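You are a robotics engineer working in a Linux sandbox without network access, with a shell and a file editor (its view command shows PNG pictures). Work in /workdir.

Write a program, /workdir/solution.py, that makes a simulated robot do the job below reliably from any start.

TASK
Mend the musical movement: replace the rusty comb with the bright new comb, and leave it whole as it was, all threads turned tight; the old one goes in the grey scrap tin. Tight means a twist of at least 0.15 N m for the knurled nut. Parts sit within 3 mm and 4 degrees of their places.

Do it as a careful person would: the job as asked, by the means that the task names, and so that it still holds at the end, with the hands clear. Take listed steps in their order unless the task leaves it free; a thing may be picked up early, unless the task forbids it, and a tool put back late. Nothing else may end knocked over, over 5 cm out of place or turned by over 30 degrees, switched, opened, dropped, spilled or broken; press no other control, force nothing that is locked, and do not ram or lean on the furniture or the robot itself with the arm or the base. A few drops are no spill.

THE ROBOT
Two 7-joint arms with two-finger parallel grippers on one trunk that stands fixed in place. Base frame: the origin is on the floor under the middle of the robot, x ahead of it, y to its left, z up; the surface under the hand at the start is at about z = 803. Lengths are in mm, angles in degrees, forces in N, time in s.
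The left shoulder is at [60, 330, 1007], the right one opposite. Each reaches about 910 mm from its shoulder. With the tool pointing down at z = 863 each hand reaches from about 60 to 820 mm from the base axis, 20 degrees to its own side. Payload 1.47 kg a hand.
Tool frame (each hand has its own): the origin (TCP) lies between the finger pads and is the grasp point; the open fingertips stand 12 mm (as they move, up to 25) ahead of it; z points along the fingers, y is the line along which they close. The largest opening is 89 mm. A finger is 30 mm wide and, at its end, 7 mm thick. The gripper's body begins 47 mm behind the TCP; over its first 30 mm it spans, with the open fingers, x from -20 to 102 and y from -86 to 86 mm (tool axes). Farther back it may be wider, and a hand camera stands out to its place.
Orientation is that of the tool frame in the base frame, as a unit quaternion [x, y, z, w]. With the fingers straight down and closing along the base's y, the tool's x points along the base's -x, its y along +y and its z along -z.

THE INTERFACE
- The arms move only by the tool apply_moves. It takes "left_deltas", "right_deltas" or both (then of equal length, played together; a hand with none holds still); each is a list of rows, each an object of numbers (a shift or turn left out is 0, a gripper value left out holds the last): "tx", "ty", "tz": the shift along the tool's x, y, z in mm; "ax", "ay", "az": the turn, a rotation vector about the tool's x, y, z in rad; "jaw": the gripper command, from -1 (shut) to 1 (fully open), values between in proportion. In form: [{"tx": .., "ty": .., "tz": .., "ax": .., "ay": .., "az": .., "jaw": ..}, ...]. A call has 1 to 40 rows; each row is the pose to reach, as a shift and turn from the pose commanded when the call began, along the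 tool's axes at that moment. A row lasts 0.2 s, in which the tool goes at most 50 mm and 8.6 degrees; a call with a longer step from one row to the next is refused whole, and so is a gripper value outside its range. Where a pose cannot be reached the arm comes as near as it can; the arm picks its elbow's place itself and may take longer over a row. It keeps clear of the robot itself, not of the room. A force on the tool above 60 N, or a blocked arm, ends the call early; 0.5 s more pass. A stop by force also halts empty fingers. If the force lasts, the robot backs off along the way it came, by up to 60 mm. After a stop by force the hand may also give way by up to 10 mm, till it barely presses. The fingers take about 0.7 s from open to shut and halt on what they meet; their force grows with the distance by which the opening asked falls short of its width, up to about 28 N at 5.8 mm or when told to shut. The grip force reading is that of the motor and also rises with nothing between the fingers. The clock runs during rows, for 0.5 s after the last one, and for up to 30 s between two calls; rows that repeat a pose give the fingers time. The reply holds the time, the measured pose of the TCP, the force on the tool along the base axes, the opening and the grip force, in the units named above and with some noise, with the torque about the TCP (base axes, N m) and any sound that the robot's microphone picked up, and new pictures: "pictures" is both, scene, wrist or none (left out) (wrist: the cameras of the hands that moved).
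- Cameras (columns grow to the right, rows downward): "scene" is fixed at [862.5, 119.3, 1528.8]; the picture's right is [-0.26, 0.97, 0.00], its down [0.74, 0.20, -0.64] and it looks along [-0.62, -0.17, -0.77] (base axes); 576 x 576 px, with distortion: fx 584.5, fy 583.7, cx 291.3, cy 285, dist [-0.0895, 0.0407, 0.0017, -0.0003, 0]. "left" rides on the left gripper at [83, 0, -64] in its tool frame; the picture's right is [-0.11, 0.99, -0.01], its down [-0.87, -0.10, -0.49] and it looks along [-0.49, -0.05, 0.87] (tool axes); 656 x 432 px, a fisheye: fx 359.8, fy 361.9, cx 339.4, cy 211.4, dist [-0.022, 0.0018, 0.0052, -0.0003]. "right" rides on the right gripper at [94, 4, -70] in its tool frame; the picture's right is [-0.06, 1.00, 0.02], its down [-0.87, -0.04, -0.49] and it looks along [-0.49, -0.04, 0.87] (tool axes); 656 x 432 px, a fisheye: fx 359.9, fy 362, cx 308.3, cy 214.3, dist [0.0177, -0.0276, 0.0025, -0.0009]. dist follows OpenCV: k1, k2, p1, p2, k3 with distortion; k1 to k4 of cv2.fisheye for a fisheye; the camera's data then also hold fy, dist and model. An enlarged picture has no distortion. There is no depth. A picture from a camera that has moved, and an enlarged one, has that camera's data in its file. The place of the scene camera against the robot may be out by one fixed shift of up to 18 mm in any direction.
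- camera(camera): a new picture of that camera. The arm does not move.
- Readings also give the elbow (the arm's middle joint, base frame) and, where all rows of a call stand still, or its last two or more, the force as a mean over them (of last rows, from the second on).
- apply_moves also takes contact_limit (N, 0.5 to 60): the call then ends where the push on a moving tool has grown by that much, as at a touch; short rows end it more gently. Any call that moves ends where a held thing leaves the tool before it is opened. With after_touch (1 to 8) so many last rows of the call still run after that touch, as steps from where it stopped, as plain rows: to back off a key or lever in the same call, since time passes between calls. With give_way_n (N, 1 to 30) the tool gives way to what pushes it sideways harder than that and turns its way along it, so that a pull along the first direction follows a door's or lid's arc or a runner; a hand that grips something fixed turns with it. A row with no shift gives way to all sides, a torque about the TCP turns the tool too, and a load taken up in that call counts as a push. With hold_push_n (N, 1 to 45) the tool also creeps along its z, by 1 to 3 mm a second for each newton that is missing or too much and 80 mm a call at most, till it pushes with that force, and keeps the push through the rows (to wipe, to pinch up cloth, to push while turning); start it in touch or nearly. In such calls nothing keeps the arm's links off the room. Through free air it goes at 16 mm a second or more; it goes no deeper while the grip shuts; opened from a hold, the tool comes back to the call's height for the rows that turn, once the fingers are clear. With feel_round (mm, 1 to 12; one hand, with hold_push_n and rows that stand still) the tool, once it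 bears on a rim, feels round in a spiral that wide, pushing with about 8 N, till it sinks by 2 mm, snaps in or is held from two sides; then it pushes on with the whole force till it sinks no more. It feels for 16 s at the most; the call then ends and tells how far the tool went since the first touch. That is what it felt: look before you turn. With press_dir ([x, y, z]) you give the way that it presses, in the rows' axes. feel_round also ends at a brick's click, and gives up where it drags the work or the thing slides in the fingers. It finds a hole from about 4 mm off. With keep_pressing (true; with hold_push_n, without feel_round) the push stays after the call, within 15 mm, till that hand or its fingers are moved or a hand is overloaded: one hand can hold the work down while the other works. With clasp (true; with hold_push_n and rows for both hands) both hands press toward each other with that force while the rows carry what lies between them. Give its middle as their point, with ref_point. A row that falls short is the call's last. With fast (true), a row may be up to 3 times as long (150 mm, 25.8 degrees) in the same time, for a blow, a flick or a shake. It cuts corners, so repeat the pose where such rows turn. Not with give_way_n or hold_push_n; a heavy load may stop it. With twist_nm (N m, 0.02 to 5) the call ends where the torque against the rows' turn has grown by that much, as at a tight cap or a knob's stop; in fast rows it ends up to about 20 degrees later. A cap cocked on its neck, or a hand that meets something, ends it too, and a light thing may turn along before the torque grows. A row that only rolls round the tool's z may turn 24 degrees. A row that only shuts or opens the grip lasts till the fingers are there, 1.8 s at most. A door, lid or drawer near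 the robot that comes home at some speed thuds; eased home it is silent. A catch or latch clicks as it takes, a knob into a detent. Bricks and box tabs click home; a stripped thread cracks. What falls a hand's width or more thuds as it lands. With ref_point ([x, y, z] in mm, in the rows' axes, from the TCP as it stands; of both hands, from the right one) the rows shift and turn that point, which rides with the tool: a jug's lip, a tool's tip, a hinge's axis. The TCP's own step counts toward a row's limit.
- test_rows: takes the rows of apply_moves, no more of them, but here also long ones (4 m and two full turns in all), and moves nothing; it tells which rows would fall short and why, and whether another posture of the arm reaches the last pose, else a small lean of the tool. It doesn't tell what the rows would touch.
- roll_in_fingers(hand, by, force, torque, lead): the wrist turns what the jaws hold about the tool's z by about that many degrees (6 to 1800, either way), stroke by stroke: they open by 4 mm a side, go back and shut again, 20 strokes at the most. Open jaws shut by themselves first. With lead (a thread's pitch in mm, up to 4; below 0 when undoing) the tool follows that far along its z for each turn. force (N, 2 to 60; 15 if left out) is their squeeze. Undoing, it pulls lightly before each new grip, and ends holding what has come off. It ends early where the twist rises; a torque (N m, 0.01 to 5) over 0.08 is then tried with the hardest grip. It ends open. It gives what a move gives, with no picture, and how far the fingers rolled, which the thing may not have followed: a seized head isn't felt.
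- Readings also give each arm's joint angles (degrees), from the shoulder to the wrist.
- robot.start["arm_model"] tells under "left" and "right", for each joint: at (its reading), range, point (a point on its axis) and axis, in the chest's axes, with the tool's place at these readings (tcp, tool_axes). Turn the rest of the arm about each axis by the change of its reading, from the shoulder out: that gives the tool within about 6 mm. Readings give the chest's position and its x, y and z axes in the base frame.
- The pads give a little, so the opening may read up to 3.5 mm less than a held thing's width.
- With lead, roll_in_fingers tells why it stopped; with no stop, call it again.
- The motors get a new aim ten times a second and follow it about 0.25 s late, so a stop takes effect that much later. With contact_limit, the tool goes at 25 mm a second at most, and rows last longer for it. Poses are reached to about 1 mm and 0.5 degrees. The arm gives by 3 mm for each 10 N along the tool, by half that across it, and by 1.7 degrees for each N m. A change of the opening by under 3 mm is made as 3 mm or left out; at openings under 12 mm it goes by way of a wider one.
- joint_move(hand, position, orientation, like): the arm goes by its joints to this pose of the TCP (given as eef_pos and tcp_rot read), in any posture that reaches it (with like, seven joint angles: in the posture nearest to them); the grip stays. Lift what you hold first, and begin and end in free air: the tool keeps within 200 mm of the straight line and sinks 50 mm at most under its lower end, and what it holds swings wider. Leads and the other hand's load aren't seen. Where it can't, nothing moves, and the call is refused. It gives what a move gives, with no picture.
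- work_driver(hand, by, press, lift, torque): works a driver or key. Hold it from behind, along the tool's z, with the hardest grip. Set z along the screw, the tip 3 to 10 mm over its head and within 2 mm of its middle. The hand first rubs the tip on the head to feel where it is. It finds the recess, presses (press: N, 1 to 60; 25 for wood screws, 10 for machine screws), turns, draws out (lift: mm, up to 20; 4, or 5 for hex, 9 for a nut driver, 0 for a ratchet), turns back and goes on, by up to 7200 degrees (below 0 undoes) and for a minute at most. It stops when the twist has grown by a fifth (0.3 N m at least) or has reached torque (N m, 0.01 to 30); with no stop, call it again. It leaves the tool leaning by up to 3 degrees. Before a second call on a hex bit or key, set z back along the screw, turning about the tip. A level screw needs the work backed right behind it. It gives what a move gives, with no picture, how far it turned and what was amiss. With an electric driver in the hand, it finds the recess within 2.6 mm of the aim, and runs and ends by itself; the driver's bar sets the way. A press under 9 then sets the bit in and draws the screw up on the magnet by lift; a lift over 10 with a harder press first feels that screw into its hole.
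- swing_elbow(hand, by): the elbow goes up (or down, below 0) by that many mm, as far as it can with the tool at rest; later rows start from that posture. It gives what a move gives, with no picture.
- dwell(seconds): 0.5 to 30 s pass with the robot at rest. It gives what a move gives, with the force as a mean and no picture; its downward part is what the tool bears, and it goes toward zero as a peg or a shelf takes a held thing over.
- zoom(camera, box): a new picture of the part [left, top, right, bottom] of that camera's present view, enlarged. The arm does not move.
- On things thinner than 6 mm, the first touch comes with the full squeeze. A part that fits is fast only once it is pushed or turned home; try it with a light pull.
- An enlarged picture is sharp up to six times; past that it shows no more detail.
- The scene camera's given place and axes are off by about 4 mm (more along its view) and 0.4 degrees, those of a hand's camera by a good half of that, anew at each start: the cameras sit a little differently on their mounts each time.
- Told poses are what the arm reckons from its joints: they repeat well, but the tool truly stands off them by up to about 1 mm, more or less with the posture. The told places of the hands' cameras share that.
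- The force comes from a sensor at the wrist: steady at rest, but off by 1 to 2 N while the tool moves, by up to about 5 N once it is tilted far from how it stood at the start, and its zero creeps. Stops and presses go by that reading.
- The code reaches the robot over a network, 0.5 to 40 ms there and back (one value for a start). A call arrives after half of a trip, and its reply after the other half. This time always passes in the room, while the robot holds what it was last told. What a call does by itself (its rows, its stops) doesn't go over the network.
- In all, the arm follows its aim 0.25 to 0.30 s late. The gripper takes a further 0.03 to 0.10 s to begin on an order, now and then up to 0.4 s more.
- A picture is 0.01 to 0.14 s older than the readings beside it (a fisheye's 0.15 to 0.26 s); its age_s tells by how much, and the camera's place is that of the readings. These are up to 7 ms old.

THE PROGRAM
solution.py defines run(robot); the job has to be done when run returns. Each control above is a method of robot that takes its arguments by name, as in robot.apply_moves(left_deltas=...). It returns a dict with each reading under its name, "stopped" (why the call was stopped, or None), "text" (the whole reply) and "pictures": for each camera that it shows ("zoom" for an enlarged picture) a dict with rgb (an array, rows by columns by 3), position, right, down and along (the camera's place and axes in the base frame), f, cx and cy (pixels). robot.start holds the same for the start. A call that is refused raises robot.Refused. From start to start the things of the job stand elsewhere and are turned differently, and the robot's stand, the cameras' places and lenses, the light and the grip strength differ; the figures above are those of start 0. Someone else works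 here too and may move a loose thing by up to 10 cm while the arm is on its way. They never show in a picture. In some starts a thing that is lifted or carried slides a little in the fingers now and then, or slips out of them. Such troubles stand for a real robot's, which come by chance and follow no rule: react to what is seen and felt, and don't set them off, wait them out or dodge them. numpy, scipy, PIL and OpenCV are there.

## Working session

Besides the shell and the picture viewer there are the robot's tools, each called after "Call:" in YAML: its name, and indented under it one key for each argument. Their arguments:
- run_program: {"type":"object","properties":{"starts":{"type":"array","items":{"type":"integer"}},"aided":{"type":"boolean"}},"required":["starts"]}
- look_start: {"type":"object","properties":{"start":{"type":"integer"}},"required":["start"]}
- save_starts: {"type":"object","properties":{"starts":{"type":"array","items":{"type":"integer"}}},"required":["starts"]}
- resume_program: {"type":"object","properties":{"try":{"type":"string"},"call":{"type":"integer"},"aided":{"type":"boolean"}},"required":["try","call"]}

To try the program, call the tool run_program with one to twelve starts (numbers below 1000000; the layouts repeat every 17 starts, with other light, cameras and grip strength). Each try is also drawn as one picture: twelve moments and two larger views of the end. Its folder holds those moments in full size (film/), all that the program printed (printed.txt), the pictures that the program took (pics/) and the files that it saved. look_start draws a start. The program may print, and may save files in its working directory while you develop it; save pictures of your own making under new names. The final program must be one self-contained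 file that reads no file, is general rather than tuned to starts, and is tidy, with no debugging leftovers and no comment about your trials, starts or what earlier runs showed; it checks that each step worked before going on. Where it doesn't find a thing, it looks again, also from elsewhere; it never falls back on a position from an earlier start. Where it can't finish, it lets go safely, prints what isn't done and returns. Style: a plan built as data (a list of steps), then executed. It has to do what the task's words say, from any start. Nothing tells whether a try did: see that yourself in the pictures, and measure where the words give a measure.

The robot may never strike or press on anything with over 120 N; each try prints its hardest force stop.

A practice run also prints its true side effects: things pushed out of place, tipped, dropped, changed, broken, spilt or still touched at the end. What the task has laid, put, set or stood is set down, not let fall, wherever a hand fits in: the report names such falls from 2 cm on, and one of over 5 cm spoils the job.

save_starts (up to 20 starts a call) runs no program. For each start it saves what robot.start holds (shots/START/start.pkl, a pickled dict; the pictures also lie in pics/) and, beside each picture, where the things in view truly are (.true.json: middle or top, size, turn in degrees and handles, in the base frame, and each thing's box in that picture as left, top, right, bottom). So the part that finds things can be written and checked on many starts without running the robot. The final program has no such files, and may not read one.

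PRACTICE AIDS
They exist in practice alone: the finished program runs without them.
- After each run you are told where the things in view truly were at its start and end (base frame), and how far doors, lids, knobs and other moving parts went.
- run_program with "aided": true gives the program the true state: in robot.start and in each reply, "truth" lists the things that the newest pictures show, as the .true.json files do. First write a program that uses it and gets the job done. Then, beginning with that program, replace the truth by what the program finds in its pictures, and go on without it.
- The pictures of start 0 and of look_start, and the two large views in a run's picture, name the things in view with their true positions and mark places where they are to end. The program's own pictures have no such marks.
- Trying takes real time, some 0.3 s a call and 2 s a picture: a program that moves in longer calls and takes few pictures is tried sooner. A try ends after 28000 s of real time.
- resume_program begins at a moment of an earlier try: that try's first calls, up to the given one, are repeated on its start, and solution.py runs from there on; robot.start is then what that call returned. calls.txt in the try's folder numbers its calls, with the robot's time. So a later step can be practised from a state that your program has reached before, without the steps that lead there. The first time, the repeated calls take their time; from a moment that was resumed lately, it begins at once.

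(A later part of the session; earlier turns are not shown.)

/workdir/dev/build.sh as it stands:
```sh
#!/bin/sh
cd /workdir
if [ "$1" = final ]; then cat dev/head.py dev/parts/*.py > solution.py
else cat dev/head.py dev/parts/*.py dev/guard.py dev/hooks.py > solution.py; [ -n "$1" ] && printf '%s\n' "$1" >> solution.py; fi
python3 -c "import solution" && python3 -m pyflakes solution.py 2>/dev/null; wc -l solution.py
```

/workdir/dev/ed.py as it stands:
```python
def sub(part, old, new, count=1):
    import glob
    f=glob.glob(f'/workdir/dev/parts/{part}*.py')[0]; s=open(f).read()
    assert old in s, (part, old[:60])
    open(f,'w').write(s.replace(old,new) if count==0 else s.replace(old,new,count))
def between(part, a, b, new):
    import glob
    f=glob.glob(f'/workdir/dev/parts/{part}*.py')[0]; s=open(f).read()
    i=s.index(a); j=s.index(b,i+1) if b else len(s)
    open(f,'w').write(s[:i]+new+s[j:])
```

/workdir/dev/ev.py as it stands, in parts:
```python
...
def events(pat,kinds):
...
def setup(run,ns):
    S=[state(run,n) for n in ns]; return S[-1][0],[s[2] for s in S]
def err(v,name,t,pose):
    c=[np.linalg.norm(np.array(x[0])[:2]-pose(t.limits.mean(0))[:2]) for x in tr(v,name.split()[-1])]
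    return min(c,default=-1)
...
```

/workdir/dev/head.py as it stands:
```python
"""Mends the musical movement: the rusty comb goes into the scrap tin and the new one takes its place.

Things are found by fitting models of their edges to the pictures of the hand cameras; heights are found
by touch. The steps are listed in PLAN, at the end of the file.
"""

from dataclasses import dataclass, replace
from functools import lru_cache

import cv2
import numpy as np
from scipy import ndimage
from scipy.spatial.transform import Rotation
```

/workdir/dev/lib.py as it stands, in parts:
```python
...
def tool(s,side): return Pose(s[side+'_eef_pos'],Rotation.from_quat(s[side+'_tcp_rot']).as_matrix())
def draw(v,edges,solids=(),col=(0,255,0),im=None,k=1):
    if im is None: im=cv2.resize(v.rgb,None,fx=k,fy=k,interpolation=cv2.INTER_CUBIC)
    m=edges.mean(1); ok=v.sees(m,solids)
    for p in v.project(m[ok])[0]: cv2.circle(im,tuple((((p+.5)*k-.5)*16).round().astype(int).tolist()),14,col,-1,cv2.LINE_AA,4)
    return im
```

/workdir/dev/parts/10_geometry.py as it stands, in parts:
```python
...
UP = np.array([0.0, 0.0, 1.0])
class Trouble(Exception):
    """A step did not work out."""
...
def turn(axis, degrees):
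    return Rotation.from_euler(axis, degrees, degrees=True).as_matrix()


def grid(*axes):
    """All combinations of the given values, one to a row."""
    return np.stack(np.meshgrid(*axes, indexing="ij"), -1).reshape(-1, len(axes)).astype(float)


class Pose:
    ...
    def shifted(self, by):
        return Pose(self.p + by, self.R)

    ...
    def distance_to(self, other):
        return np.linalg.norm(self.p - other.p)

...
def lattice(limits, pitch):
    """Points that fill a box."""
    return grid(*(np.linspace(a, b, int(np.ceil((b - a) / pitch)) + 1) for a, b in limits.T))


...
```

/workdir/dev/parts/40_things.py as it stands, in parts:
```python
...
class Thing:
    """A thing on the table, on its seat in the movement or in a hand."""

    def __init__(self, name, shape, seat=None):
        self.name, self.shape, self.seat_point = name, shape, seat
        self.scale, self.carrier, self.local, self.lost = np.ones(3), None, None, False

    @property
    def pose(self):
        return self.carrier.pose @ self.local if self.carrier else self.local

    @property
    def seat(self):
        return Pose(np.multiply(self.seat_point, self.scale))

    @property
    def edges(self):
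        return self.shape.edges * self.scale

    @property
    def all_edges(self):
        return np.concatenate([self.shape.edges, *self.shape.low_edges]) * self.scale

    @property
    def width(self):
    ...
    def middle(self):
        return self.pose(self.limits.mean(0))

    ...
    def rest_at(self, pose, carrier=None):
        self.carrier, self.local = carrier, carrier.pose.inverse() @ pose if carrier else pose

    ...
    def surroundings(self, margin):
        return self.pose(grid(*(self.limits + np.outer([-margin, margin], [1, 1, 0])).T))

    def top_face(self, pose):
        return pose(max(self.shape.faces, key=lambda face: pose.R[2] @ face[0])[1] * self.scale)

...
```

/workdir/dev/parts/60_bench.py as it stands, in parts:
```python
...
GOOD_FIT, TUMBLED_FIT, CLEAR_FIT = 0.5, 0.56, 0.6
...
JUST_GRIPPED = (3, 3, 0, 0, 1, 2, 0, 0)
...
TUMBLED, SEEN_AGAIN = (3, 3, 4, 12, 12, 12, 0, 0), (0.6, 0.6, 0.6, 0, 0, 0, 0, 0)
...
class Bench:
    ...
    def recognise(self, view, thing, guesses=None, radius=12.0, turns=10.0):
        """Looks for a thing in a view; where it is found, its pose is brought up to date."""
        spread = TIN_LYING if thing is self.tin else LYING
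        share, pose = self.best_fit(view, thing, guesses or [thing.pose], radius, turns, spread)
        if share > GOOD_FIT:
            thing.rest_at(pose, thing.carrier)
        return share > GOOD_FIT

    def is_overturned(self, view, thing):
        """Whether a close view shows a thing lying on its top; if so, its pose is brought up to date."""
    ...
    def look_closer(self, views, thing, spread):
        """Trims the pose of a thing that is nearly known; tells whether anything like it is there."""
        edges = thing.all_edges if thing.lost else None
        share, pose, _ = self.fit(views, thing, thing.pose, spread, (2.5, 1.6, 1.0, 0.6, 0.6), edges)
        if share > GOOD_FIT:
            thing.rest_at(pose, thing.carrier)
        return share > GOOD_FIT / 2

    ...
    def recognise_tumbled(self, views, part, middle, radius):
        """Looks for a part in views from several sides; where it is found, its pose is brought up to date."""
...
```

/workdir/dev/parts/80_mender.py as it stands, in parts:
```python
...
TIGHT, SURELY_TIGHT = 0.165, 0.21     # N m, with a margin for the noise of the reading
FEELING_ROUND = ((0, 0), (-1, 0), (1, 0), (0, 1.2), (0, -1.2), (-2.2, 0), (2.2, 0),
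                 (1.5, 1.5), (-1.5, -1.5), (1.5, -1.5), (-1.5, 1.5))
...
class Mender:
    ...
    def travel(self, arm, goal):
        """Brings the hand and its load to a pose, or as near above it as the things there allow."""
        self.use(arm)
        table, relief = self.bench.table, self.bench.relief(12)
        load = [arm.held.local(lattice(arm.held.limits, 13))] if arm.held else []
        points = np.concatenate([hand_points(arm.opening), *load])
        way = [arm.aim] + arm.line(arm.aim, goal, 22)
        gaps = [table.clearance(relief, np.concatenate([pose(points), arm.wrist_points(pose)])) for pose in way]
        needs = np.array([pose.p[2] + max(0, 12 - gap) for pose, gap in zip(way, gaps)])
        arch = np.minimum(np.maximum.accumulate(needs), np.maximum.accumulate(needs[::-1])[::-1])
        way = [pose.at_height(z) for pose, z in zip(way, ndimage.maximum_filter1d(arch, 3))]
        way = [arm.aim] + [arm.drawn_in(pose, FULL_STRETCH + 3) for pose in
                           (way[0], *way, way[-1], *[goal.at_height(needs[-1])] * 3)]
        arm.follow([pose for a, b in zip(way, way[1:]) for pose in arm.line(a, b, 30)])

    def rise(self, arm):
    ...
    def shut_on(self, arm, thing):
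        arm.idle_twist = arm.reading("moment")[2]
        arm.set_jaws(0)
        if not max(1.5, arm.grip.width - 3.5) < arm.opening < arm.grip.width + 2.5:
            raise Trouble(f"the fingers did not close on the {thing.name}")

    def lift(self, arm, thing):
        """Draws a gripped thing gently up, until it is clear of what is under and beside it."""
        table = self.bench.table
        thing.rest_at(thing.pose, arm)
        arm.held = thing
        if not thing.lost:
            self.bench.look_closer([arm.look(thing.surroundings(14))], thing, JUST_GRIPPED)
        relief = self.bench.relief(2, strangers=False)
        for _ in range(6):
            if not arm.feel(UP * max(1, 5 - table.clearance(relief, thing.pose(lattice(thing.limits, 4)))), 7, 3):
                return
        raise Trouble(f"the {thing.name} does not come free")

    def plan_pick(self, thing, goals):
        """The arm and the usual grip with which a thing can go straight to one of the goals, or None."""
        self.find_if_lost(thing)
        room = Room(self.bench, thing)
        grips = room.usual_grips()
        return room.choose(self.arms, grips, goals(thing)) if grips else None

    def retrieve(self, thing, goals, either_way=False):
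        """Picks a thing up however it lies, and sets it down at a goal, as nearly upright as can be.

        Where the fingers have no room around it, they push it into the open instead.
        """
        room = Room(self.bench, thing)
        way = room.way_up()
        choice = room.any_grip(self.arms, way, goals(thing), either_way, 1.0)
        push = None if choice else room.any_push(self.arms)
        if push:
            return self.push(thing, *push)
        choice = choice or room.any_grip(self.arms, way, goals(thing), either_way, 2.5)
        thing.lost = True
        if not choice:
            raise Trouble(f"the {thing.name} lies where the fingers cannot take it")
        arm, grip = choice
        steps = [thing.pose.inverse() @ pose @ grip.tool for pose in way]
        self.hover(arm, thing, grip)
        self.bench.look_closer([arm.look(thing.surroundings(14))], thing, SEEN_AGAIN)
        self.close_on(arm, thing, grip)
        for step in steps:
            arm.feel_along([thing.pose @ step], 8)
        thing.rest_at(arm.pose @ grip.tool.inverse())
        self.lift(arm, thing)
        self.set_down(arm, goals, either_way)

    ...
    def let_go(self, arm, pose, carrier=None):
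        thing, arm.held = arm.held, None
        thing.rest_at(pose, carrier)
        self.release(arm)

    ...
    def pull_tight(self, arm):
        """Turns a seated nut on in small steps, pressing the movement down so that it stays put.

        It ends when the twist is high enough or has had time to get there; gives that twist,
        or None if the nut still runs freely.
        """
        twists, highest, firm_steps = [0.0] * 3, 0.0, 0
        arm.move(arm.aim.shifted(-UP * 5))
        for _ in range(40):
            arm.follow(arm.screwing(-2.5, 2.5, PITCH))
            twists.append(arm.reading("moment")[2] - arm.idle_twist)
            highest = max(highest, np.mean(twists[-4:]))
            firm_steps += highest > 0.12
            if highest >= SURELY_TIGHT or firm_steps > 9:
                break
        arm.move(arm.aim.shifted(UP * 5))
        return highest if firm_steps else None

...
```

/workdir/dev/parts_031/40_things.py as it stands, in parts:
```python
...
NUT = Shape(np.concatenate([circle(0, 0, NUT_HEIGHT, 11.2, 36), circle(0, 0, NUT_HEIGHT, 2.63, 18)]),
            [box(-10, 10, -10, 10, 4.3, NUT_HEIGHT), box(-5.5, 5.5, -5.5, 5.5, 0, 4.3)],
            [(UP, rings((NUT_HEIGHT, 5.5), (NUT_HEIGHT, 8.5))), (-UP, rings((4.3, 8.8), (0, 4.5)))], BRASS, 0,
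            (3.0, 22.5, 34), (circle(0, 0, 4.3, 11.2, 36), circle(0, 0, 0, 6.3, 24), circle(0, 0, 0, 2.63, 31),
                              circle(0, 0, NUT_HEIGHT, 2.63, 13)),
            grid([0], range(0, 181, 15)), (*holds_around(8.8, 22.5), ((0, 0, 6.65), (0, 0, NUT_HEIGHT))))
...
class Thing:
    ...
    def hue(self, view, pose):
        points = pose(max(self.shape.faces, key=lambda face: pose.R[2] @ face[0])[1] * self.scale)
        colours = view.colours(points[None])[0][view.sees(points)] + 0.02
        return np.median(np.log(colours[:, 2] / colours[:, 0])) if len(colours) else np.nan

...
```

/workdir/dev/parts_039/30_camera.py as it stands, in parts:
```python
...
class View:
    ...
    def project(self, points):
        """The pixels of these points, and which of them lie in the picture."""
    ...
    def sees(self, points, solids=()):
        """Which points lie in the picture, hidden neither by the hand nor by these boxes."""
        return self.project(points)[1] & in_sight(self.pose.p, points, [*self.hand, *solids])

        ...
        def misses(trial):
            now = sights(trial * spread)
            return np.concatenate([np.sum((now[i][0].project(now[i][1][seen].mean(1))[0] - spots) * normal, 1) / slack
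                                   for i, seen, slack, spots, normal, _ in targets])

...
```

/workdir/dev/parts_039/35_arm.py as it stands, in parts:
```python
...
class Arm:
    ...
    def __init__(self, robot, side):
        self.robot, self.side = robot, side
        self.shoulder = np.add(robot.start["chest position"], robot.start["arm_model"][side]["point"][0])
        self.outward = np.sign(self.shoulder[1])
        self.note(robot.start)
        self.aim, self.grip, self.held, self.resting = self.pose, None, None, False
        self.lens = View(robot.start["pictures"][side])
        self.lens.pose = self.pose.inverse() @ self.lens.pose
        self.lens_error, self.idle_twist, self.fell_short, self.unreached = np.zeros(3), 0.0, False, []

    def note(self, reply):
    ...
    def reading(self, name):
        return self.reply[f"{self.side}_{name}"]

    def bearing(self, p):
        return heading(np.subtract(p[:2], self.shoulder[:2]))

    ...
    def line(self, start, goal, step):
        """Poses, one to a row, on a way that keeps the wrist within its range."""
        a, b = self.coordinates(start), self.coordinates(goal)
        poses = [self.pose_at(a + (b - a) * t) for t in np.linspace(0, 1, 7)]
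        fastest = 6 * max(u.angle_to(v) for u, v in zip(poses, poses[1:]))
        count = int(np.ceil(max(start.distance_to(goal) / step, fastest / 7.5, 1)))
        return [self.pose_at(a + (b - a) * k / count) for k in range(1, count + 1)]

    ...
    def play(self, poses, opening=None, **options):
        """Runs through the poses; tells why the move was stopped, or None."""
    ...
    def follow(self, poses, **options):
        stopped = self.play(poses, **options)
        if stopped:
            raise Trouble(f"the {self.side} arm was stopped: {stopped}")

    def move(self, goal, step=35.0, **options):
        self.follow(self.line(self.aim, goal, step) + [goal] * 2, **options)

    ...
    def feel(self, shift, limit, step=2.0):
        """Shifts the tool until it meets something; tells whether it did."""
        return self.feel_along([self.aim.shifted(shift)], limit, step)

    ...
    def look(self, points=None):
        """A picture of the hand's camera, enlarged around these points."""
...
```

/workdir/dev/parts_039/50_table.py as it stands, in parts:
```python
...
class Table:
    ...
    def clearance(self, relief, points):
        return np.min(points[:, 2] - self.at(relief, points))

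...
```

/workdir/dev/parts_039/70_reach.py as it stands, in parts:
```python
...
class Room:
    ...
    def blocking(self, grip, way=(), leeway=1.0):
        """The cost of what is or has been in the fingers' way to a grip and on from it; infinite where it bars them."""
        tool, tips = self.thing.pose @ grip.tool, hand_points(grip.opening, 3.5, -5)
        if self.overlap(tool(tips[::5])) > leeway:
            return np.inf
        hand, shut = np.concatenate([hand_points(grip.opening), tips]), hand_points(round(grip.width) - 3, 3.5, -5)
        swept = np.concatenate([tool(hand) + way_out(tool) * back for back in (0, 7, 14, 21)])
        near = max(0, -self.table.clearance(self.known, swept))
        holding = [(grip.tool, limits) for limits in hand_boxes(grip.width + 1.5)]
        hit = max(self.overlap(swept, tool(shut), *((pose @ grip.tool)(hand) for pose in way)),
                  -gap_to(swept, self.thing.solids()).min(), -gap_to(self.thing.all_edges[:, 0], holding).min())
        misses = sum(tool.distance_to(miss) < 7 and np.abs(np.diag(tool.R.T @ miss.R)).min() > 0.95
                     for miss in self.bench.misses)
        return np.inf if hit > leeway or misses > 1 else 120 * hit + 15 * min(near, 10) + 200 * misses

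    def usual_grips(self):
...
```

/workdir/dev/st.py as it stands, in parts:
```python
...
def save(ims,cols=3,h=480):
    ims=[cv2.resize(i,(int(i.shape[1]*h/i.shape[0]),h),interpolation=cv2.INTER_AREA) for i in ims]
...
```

```bash
cd /workdir/dev; cat > e.py <<'E'
from ed import *
sub('70_reach','''        return np.inf if hit > leeway or misses > 1 else 120 * hit + 15 * min(near, 10) + 200 * misses
''','''        alike = sum(tool.distance_to(miss) < 60 and abs(tool.R[:, 1] @ miss.R[:, 1]) > 0.9
                    for miss in self.bench.misses)
        return np.inf if hit > leeway or misses > 1 else 120 * (hit + misses + alike) + 15 * min(near, 10)
''')
sub('60_bench','''        if share > GOOD_FIT:
            thing.rest_at(pose, thing.carrier)
        return share > GOOD_FIT

    def is_overturned(''','''        there = share > (CLEAR_FIT if thing.shape is NUT else GOOD_FIT)
        if there:
            thing.rest_at(pose, thing.carrier)
        return there

    def is_overturned(''')
between('80_mender','    def lift(','    def plan_pick(','''    def lift(self, arm, thing):
        """Draws a gripped thing gently up until it is clear of its neighbours; lets it be if more hangs on it."""
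        table, pose, carrier = self.bench.table, thing.pose, thing.carrier
        thing.rest_at(pose, arm)
        arm.held = thing
        if not thing.lost:
            self.bench.look_closer([arm.look(thing.surroundings(14))], thing, JUST_GRIPPED)
        relief = self.bench.relief(2, strangers=False)
        for _ in range(6):
            caught = arm.feel(UP * max(1, 5 - table.clearance(relief, thing.pose(lattice(thing.limits, 4)))), 7, 3)
            if not caught and arm.load < HEAVIEST_PART:
                return
        arm.feel(UP * (pose.p[2] - thing.pose.p[2] - 3), np.clip(arm.load + 2, 3, 30))
        self.let_go(arm, pose, carrier)
        raise Trouble(f"the {thing.name} does not come free")

''')
sub('80_mender','''        arm.idle_twist = arm.reading("moment")[2]
''','''        arm.idle = arm.reply
''')
sub('80_mender','''twists.append(arm.reading("moment")[2] - arm.idle_twist)''','''twists.append(arm.twist)''')
sub('80_mender','''FEELING_ROUND = (''','''HEAVIEST_PART = 5.0                   # N, well under the weight of the whole movement
FEELING_ROUND = (''')
sub('80_mender','''        self.bench.look_closer([arm.look(thing.surroundings(14))], thing, SEEN_AGAIN)
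''','''        if not self.bench.look_closer([arm.look(thing.surroundings(14))], thing, SEEN_AGAIN):
            return self.bench.misses.append(thing.pose @ grip.tool)
''')
sub('35_arm','''        self.lens_error, self.idle_twist, self.fell_short, self.unreached = np.zeros(3), 0.0, False, []
''','''        self.lens_error, self.idle = np.zeros(3), robot.start
        self.fell_short, self.bumped, self.unreached = False, False, []
''')
sub('35_arm','''    def bearing(self, p):''','''    @property
    def load(self):
        """The downward force that has come on since the fingers were shut."""
        return self.idle[f"{self.side}_contact_force"][2] - self.reading("contact_force")[2]

    @property
    def twist(self):
        return self.reading("moment")[2] - self.idle[f"{self.side}_moment"][2]

    def bearing(self, p):''')
sub('35_arm','''        stopped = self.play(poses, **options)
        if stopped:
''','''        stopped = self.play(poses, **options)
        if stopped and "force" in stopped:
            self.bumped = True
            self.unreached.append(poses[-1])
        if stopped:
''')
sub('80_mender','''        arm.follow([pose for a, b in zip(way, way[1:]) for pose in arm.line(a, b, 30)])
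''','''        caution = {"contact_limit": 15} if arm.bumped else {}
        arm.follow([pose for a, b in zip(way, way[1:]) for pose in arm.line(a, b, 30)], **caution)
''')
E
python3 e.py; grep -n idle_twist *.py parts/*.py | grep -v "final_031\|sol_018\|last_full" | head; grep -h -o "stopped.*" ../runs/040*/moves.txt | sed 's/[0-9.]\+/N/g' | cut -c1-130 | sort | uniq -c | sort -rn | head -8; grep -n "stopped" hooks.py guard.py | cut -c1-200
```

```text
e.py:34:sub('80_mender','''        arm.idle_twist = arm.reading("moment")[2]
e.py:37:sub('80_mender','''twists.append(arm.reading("moment")[2] - arm.idle_twist)''','''twists.append(arm.twist)''')
e.py:44:sub('35_arm','''        self.lens_error, self.idle_twist, self.fell_short, self.unreached = np.zeros(3), 0.0, False, []
e2.py:122:        arm.idle_twist = arm.reading("moment")[2]
     73 stopped in row N (left hand): the force on the tool changed by as much as was asked; the commanded pose now lies on the row's line
     61 stopped in row N (right hand): the force on the tool changed by as much as was asked; the commanded pose now lies on the row's lin
     13 stopped in row N (right hand): the force on the tool passed its limit at N N (the readings are from after the stop); the commanded
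      3 stopped in row N (right hand): the torque grew by the amount asked; the commanded pose is now the measured one 
      3 stopped in row N (left hand): the torque grew by the amount asked; the commanded pose is now the measured one 
      2 stopped in row N (left hand): the held thing left the tool; the commanded pose is now the measured one 
guard.py:24:                    print(s._n, h, 't', rep['time'], 'real', round(_time.time() - s._t0), 'rows', len(kw[h + '_deltas']), {k: v for k, v in kw.items() if 'deltas' not in k}, 'p', rep[h+'_e
```

```bash
cd /workdir/dev; cat > e.py <<'E'
from ed import *
sub('80_mender','''            return self.bench.misses.append(thing.pose @ grip.tool)
''','''            self.bench.misses.append(thing.pose @ grip.tool)
            return
''')
sub('80_mender','''        self.let_go(arm, pose, carrier)
        raise''','''        self.bench.misses.append(pose @ arm.grip.tool)
        self.let_go(arm, pose, carrier)
        raise''')
sub('80_mender','HEAVIEST_PART = 5.0 ','HEAVIEST_PART = 5.5 ')
E
python3 e.py; sh build.sh 'CALLS, SECS, ATTEMPTS = 1300, 3600, 2
PLAN[5:6] = [("be wary", lambda m: [setattr(a, "bumped", True) for a in m.arms])]'; sleep 420; cat ev2.log
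```

```text
2181 solution.py
180
```

Call:
run_program:
  starts: [214]
  aided: true

```text
start 214: the program ran to its end; ended at 216 s after 87 calls; force stops 0; side effects: none; picture: runs/041_start214/film.png
truly, at the start (base frame, mm): bright new comb middle [413.0, -7.0, 805.0], turned 157.0 degrees; brass clamp bar middle [563.0, -53.0, 853.0], turned 165.0 degrees; clear dust cover middle [557.0, -76.0, 861.0], turned 165.0 degrees; knurled nut middle [588.0, -60.0, 864.0], turned -91.0 degrees; knurled nut middle [537.0, -47.0, 864.0], turned -33.0 degrees; rusty comb middle [560.0, -63.0, 843.0], turned 165.0 degrees; scrap tin top [362.0, -106.0, 803.0], turned 169.0 degrees; plant jug middle [546.0, -282.0, 860.0], turned -108.0 degrees; lighter trigger middle [381.0, -238.0, 830.0], slid to -0.0 (shut 0.0, open 3.0); pillar candle middle [407.0, -431.0, 850.0], turned 144.0 degrees; candle snuffer middle [358.0, -334.0, 819.0], turned 162.0 degrees; long gas lighter middle [351.0, -228.0, 812.0], turned 162.0 degrees; music box crank middle [589.0, -438.0, 824.0], turned to -0.0 degrees (shut 0.0, open 360.0); pillar candle middle [284.0, -477.0, 834.0], turned 132.0 degrees; music box lid middle [695.0, -381.0, 879.0], turned to -0.0 degrees (shut 0.0, open 100.0); grey scrap tin middle [362.0, -106.0, 810.0], turned 169.0 degrees
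truly, at the end (base frame, mm): bright new comb middle [413.0, -7.0, 805.0], turned 157.0 degrees; brass clamp bar middle [562.0, -53.0, 853.0], turned 165.0 degrees; clear dust cover middle [746.0, -139.0, 840.0], turned 165.0 degrees; knurled nut middle [587.0, -60.0, 864.0], turned -91.0 degrees; knurled nut middle [537.0, -46.0, 864.0], turned -31.0 degrees; rusty comb middle [559.0, -63.0, 843.0], turned 165.0 degrees; scrap tin top [362.0, -106.0, 803.0], turned 169.0 degrees; pillar candle middle [407.0, -431.0, 850.0], turned 144.0 degrees; pillar candle middle [284.0, -477.0, 834.0], turned 132.0 degrees; candle snuffer middle [358.0, -334.0, 819.0], turned 162.0 degrees; lighter trigger middle [381.0, -238.0, 830.0], slid to -0.0 (shut 0.0, open 3.0); long gas lighter middle [351.0, -228.0, 812.0], turned 162.0 degrees; plant jug middle [546.0, -282.0, 860.0], turned -108.0 degrees; music box crank middle [589.0, -438.0, 824.0], turned to -0.0 degrees (shut 0.0, open 360.0)
truly, parts that move: lighter trigger slides from 0 (shut) to 3 (open) mm: -0 at the start, -0 to -0 on the way, -0 at the end; music box crank turns from 0 (shut) to 360 (open) degrees: -0 at the start, -0 to -0 on the way, -0 at the end; music box lid turns from 0 (shut) to 100 (open) degrees: -0 at the start, -0 to -0 on the way, -0 at the end; typewriter stop key slides from 0 (shut) to 11 (open) mm: -0 at the start, -0 to -0 on the way, -0 at the end; typewriter comma key slides from 0 (shut) to 11 (open) mm: -0 at the start, -0 to -0 on the way, -0 at the end; typewriter L key slides from 0 (shut) to 11 (open) mm: -0 at the start, -0 to -0 on the way, -0 at the end; typewriter M key slides from 0 (shut) to 11 (open) mm: -0 at the start, -0 to -0 on the way, -0 at the end; typewriter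 space bar slides from 0 (shut) to 9 (open) mm: -0 at the start, -0 to -0 on the way, -0 at the end
set the first nut aside: the first nut does not come free
set the first nut aside: the first nut does not come free
Not done: set the first nut aside; undo the second nut; set the second nut aside; take off the clamp bar; put the rusty comb in the tin; fit the new comb; put the clamp bar back; put the second nut on its stud; tighten the second nut; put the first nut on its stud; tighten the first nut; put the cover back; take the hands away
```

```bash
cd /workdir/dev; cat ev2.log; tail -42 ../runs/041_start214/moves.txt | sed 's/ M \[.*open/ open/; s/ J \[.*\]//; s/real [0-9]* //' | cut -c1-135 | head -26
```

```text
180
45 right t 128.7 rows 1 {} p [744.6, -138.2, 889.0] F [0.0, 0.0, 0.6] open 38.2  
46 right t 130.7 rows 7 {} p [744.4, -138.5, 913.0] F [0.0, 0.0, 0.3] open 38.2  
# be wary
# set the first nut aside
48 right t 139.2 rows 5 {} p [744.7, -137.9, 993.6] F [0.2, -0.2, 0.5] open 38.2  
49 right t 143.3 rows 18 {} p [298.5, -420.0, 1152.9] F [0.1, -0.3, 0.4] open 38.2  
51 left t 148.3 rows 1 {} p [527.3, 59.3, 1018.1] F [-0.1, 0.0, 0.2] open 33.5  
52 left t 156.4 rows 14 {'contact_limit': 15} p [535.9, -46.4, 905.7] F [-0.1, 0.3, 0.5] open 33.5  
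54 left t 158.8 rows 3 {} p [536.6, -47.0, 905.6] F [-0.1, 0.4, 0.3] open 33.5  
55 left t 161.6 rows 11 {'contact_limit': 4} p [536.8, -47.2, 885.5] F [-0.1, 0.2, 0.3] open 33.5  
56 left t 162.6 rows 1 {} p [537.0, -46.8, 885.6] F [0.2, 1.0, 0.6] open 22.2  
58 left t 163.9 rows 5 {'contact_limit': 7} p [536.0, -46.6, 885.7] F [-2.7, 2.8, 0.4] open 22.2 stopped in row 4 (left hand): the forc
59 left t 165.2 rows 5 {'contact_limit': 7} p [536.0, -47.0, 885.7] F [-1.6, 1.0, 0.4] open 22.2 stopped in row 4 (left hand): the forc
60 left t 166.5 rows 5 {'contact_limit': 7} p [536.7, -46.4, 885.6] F [-2.2, 1.9, -1.3] open 22.2 stopped in row 4 (left hand): the for
61 left t 167.9 rows 5 {'contact_limit': 7} p [537.5, -46.7, 886.1] F [-0.9, 1.1, -7.7] open 22.2 stopped in row 4 (left hand): the for
62 left t 169.5 rows 5 {'contact_limit': 7} p [537.2, -47.1, 902.2] F [-0.7, 0.7, -9.4] open 22.2  
63 left t 170.2 rows 1 {'contact_limit': 7} p [537.1, -46.9, 902.5] F [0.1, -0.1, -10.4] open 22.2  
64 left t 172.8 rows 10 {'contact_limit': np.float64(12.700000000000001)} p [537.0, -46.9, 885.8] F [-1.8, 2.1, -3.4] open 22.2  
65 left t 174.6 rows 1 {} p [537.2, -46.9, 886.6] F [-0.2, 0.1, 0.4] open 34.3  
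66 left t 177.5 rows 7 {'contact_limit': 15} p [536.8, -46.7, 909.6] F [-0.1, 0.3, 0.4] open 34.3  
67 left t 179.4 rows 7 {'contact_limit': 15} p [536.8, -46.8, 909.6] F [-0.2, 0.3, 0.2] open 34.3  
68 left t 183.9 rows 1 {} p [536.8, -46.8, 909.6] F [-0.2, 0.3, 0.3] open 34.3  
69 left t 185.9 rows 7 {'contact_limit': 15} p [536.0, -47.5, 909.6] F [-0.3, 0.4, 0.2] open 34.3  
71 left t 188.5 rows 3 {} p [536.0, -47.5, 909.5] F [-0.1, 0.2, 0.0] open 34.3  
72 left t 189.5 rows 2 {} p [536.5, -47.1, 907.3] F [-0.2, 0.0, 0.3] open 34.3  
73 left t 192.3 rows 11 {'contact_limit': 4} p [536.7, -47.2, 885.7] F [-0.2, 0.2, 0.3] open 34.3  
```

```bash
cd /workdir/dev; cp final_031.py ../solution.py; python3 - <<'E'
from ed import *
sub('80_mender','np.clip(arm.load + 2, 3, 30))','min(30, max(3, arm.load + 2)))')
E
for i in $(seq 56); do grep -q absent ev2.log && break; sleep 10; done; cat ev2.log
```

```text
180
right 115 [0.59, 0.59, 0.6, 0.61, 0.62, 0.65, 0.65, 0.67, 0.68, 0.68, 0.68, 0.69, 0.69, 0.69, 0.7]
wrong [('039_211:297', 'new comb', 0.0, 0.27, 205), ('039_211:340', 'new comb', 0.0, 0.27, 205), ('040_212:446', 'clamp bar', 0.47, 0.46, 134), ('040_212:498', 'clamp bar', 0.45, 0.44, 134), ('040_216:644', 'first nut', 0.48, 0.52, 38), ('040_216:687', 'first nut', 0.5, 0.47, 38)]
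absent [(0.54, ' nut', '039_216:734'), (0.54, ' nut', '040_216:665'), (0.54, ' nut', '040_216:708'), (0.56, ' nut', '039_216:652'), (0.56, ' nut', '040_216:582'), (0.61, ' bar', '040_212:510'), (0.62, ' bar', '040_212:458'), (0.62, ' nut', '039_216:673'), (0.69, ' nut', '039_216:755'), (0.75, ' nut', '030_199:293'), (0.8, 'comb', '039_208:260'), (0.91, ' bar', '030_186:346')] 59 cpu 17
```

```bash
cd /workdir/dev; cat > x.py <<'E'
from ev import *
want={'040_212:458','039_216:673','039_216:755','030_199:293','039_208:260','030_186:346','040_216:644','040_216:582'}
def four(e):
    run,ns,name,old=e; m,vs=setup(run,ns); b=m.bench; t=b.parts[name]
    a=[x for x in m.arms if np.linalg.norm(x.pose.p-vs[2].pose.p)<160][0]
    mid=a.pose(a.lens.pose.p+turn('y',-30)@UP*220); mid[2]=b.table.z
    t.rest_at(t.pose.shifted(UP*150)); best=[]; L=b.likeness
    def spy(*a): r=L(*a); best.append(r); return r
    b.likeness=spy; b.recognise_tumbled(vs,t,mid,100); s,p=max(best,key=first)
    v=max(vs,key=lambda v:v.sees(p(t.all_edges[:,0])).sum()); im=draw(v,p(t.all_edges[::2]),k=2); im=np.pad(im,((250,250),(250,250),(0,0))); c=(v.project(p(t.core))[0]*2).astype(int)+250
    im=im[c[1]-240:c[1]+240,c[0]-240:c[0]+240].copy(); cv2.putText(im,f'{run[:3]}_{run[-3:]}:{ns[-1]} {name} {s:.2f}',(5,22),0,0.7,(255,255,255),2); return im
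with Pool(2) as P: save(P.map(four,[e for e in events('',['r100']) if f'{e[0][:3]}_{e[0][-3:]}:{e[1][-1]}' in want],1),4,360)
E
OMP_NUM_THREADS=1 OPENBLAS_NUM_THREADS=1 python3 x.py
```

```text
(no output)
```

View /workdir/dev/v.png

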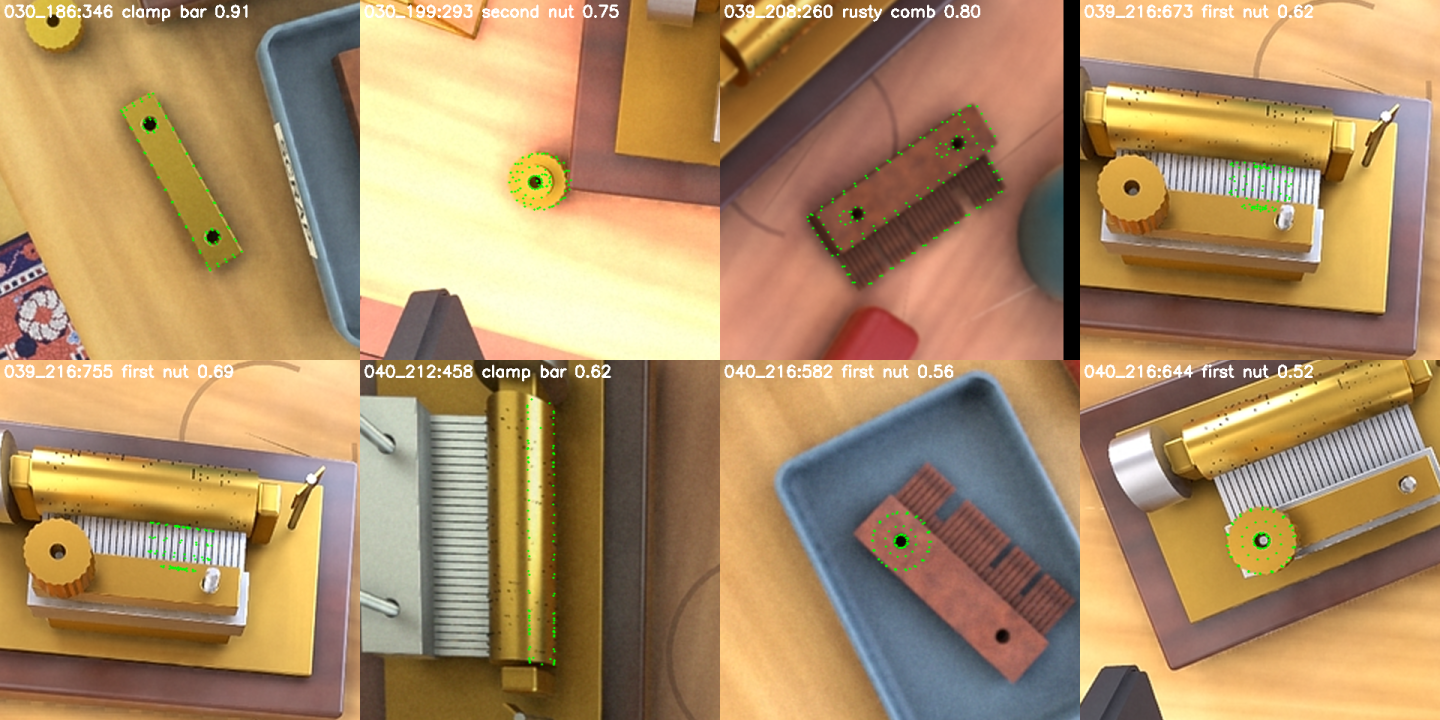

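```bash
cd /workdir/dev; python3 - <<'E'
from ed import *
between('40_things','    def top_face(','    def hue(','''    def top_face(self, pose):
        """Points on the uppermost face; for a nut on its rim, around its middle."""
        normal, points = max(self.shape.faces, key=lambda face: pose.R[2] @ face[0])
        on_rim = self.shape is NUT and pose.R[2] @ normal < 0.6
        return pose(self.core + grid([-5, 5], [-5, 5], [-2, 2]) if on_rim else points * self.scale)

''')
E
cat > x.py <<'E'
from ev import *
from ev2 import two
def three(e):
    run,ns,name,old=e; m,vs=setup(run,ns); b=m.bench; t=b.parts[name]
    if t.pose.tilt<10 and max(err(v,name,t,t.pose) for v in vs)<5 and run[:3]!='040': return ''
    if 'nut' not in name and run!='040_start206': return ''
    a=[x for x in m.arms if np.linalg.norm(x.pose.p-vs[2].pose.p)<160][0]
    mid=a.pose(a.lens.pose.p+turn('y',-30)@UP*220); mid[2]=b.table.z
    best=[]; L=b.likeness
    def spy(*a): r=L(*a); best.append(r); return r
    b.likeness=spy; b.recognise_tumbled(vs,t,mid,28); s,p=max(best,key=first)
    return f'{run[:3]}_{run[-3:]}:{ns[-1]} {name[-4:]} {s:.2f} t{p.tilt:.0f} e{max(err(v,name,t,p) for v in vs):.0f} | '
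with Pool(2) as P:
    print(''.join(P.map(three,[e for e in events('',['r28']) if e[2]!='cover'],1)))
    print([r[:1]+r[3:5] for r in P.map(two,[e for e in events('nut',['r100']) if e[0] in('039_start216','039_start208') and e[1][-1]>520],1)])
E
OMP_NUM_THREADS=1 OPENBLAS_NUM_THREADS=1 python3 x.py
```

```text
025_129:286  nut 0.50 t90 e221 | 025_129:317  nut 0.50 t74 e255 | 026_186:126  nut 0.65 t88 e0 | 030_199:667  nut 0.66 t90 e1 | 030_202:497  nut 0.74 t90 e1 | 030_203:402  nut 0.88 t39 e1 | 030_205:460  nut 0.69 t90 e0 | 038_208:796  nut 0.23 t65 e252 | 039_208:539  nut 0.72 t90 e0 | 039_208:571  nut 0.66 t90 e0 | 039_208:617  nut 0.65 t90 e0 | 039_210:199  nut 0.67 t90 e1 | 039_210:239  nut 0.69 t90 e1 | 039_216:625  nut 0.50 t63 e114 | 039_216:643  nut 0.66 t88 e1 | 039_216:661  nut 0.49 t89 e113 | 039_216:685  nut 0.67 t88 e1 | 039_216:704  nut 0.48 t65 e105 | 039_216:722  nut 0.60 t88 e1 | 039_216:743  nut 0.50 t67 e144 | 039_216:767  nut 0.65 t89 e1 | 040_206:247 comb 0.35 t75 e49 | 040_206:274 comb 0.34 t71 e52 | 040_208:395  nut 0.81 t1 e0 | 040_210:780  nut 0.73 t0 e1 | 040_210:817  nut 0.68 t89 e1 | 040_210:854  nut 0.83 t0 e1 | 040_214:136  nut 0.49 t58 e27 | 040_216:401  nut 0.43 t89 e93 | 040_216:433  nut 0.39 t2 e1 | 040_216:464  nut 0.79 t0 e1 | 040_216:621  nut 0.36 t79 e30 | 
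[('039_208:530', 0.68, 0), ('039_208:562', 0.6, 0), ('039_208:580', 0.51, None), ('039_208:589', 0.48, None), ('039_208:598', 0.43, None), ('039_208:608', 0.59, 1), ('039_208:629', 0.53, None), ('039_208:638', 0.49, None), ('039_208:647', 0.0, None), ('039_216:525', 0.82, 0), ('039_216:570', 0.72, 1), ('039_216:616', 0.67, 1), ('039_216:634', 0.0, None), ('039_216:652', 0.56, None), ('039_216:673', 0.5, None), ('039_216:695', 0.68, 0), ('039_216:713', 0.0, None), ('039_216:734', 0.54, None), ('039_216:755', 0.57, None)]
```

```bash
cd /workdir/dev; sh build.sh 'CALLS, SECS, NDROP = 1400, 3600, 3'; cat drops2.py >> ../solution.py
```

```text
2183 solution.py
```

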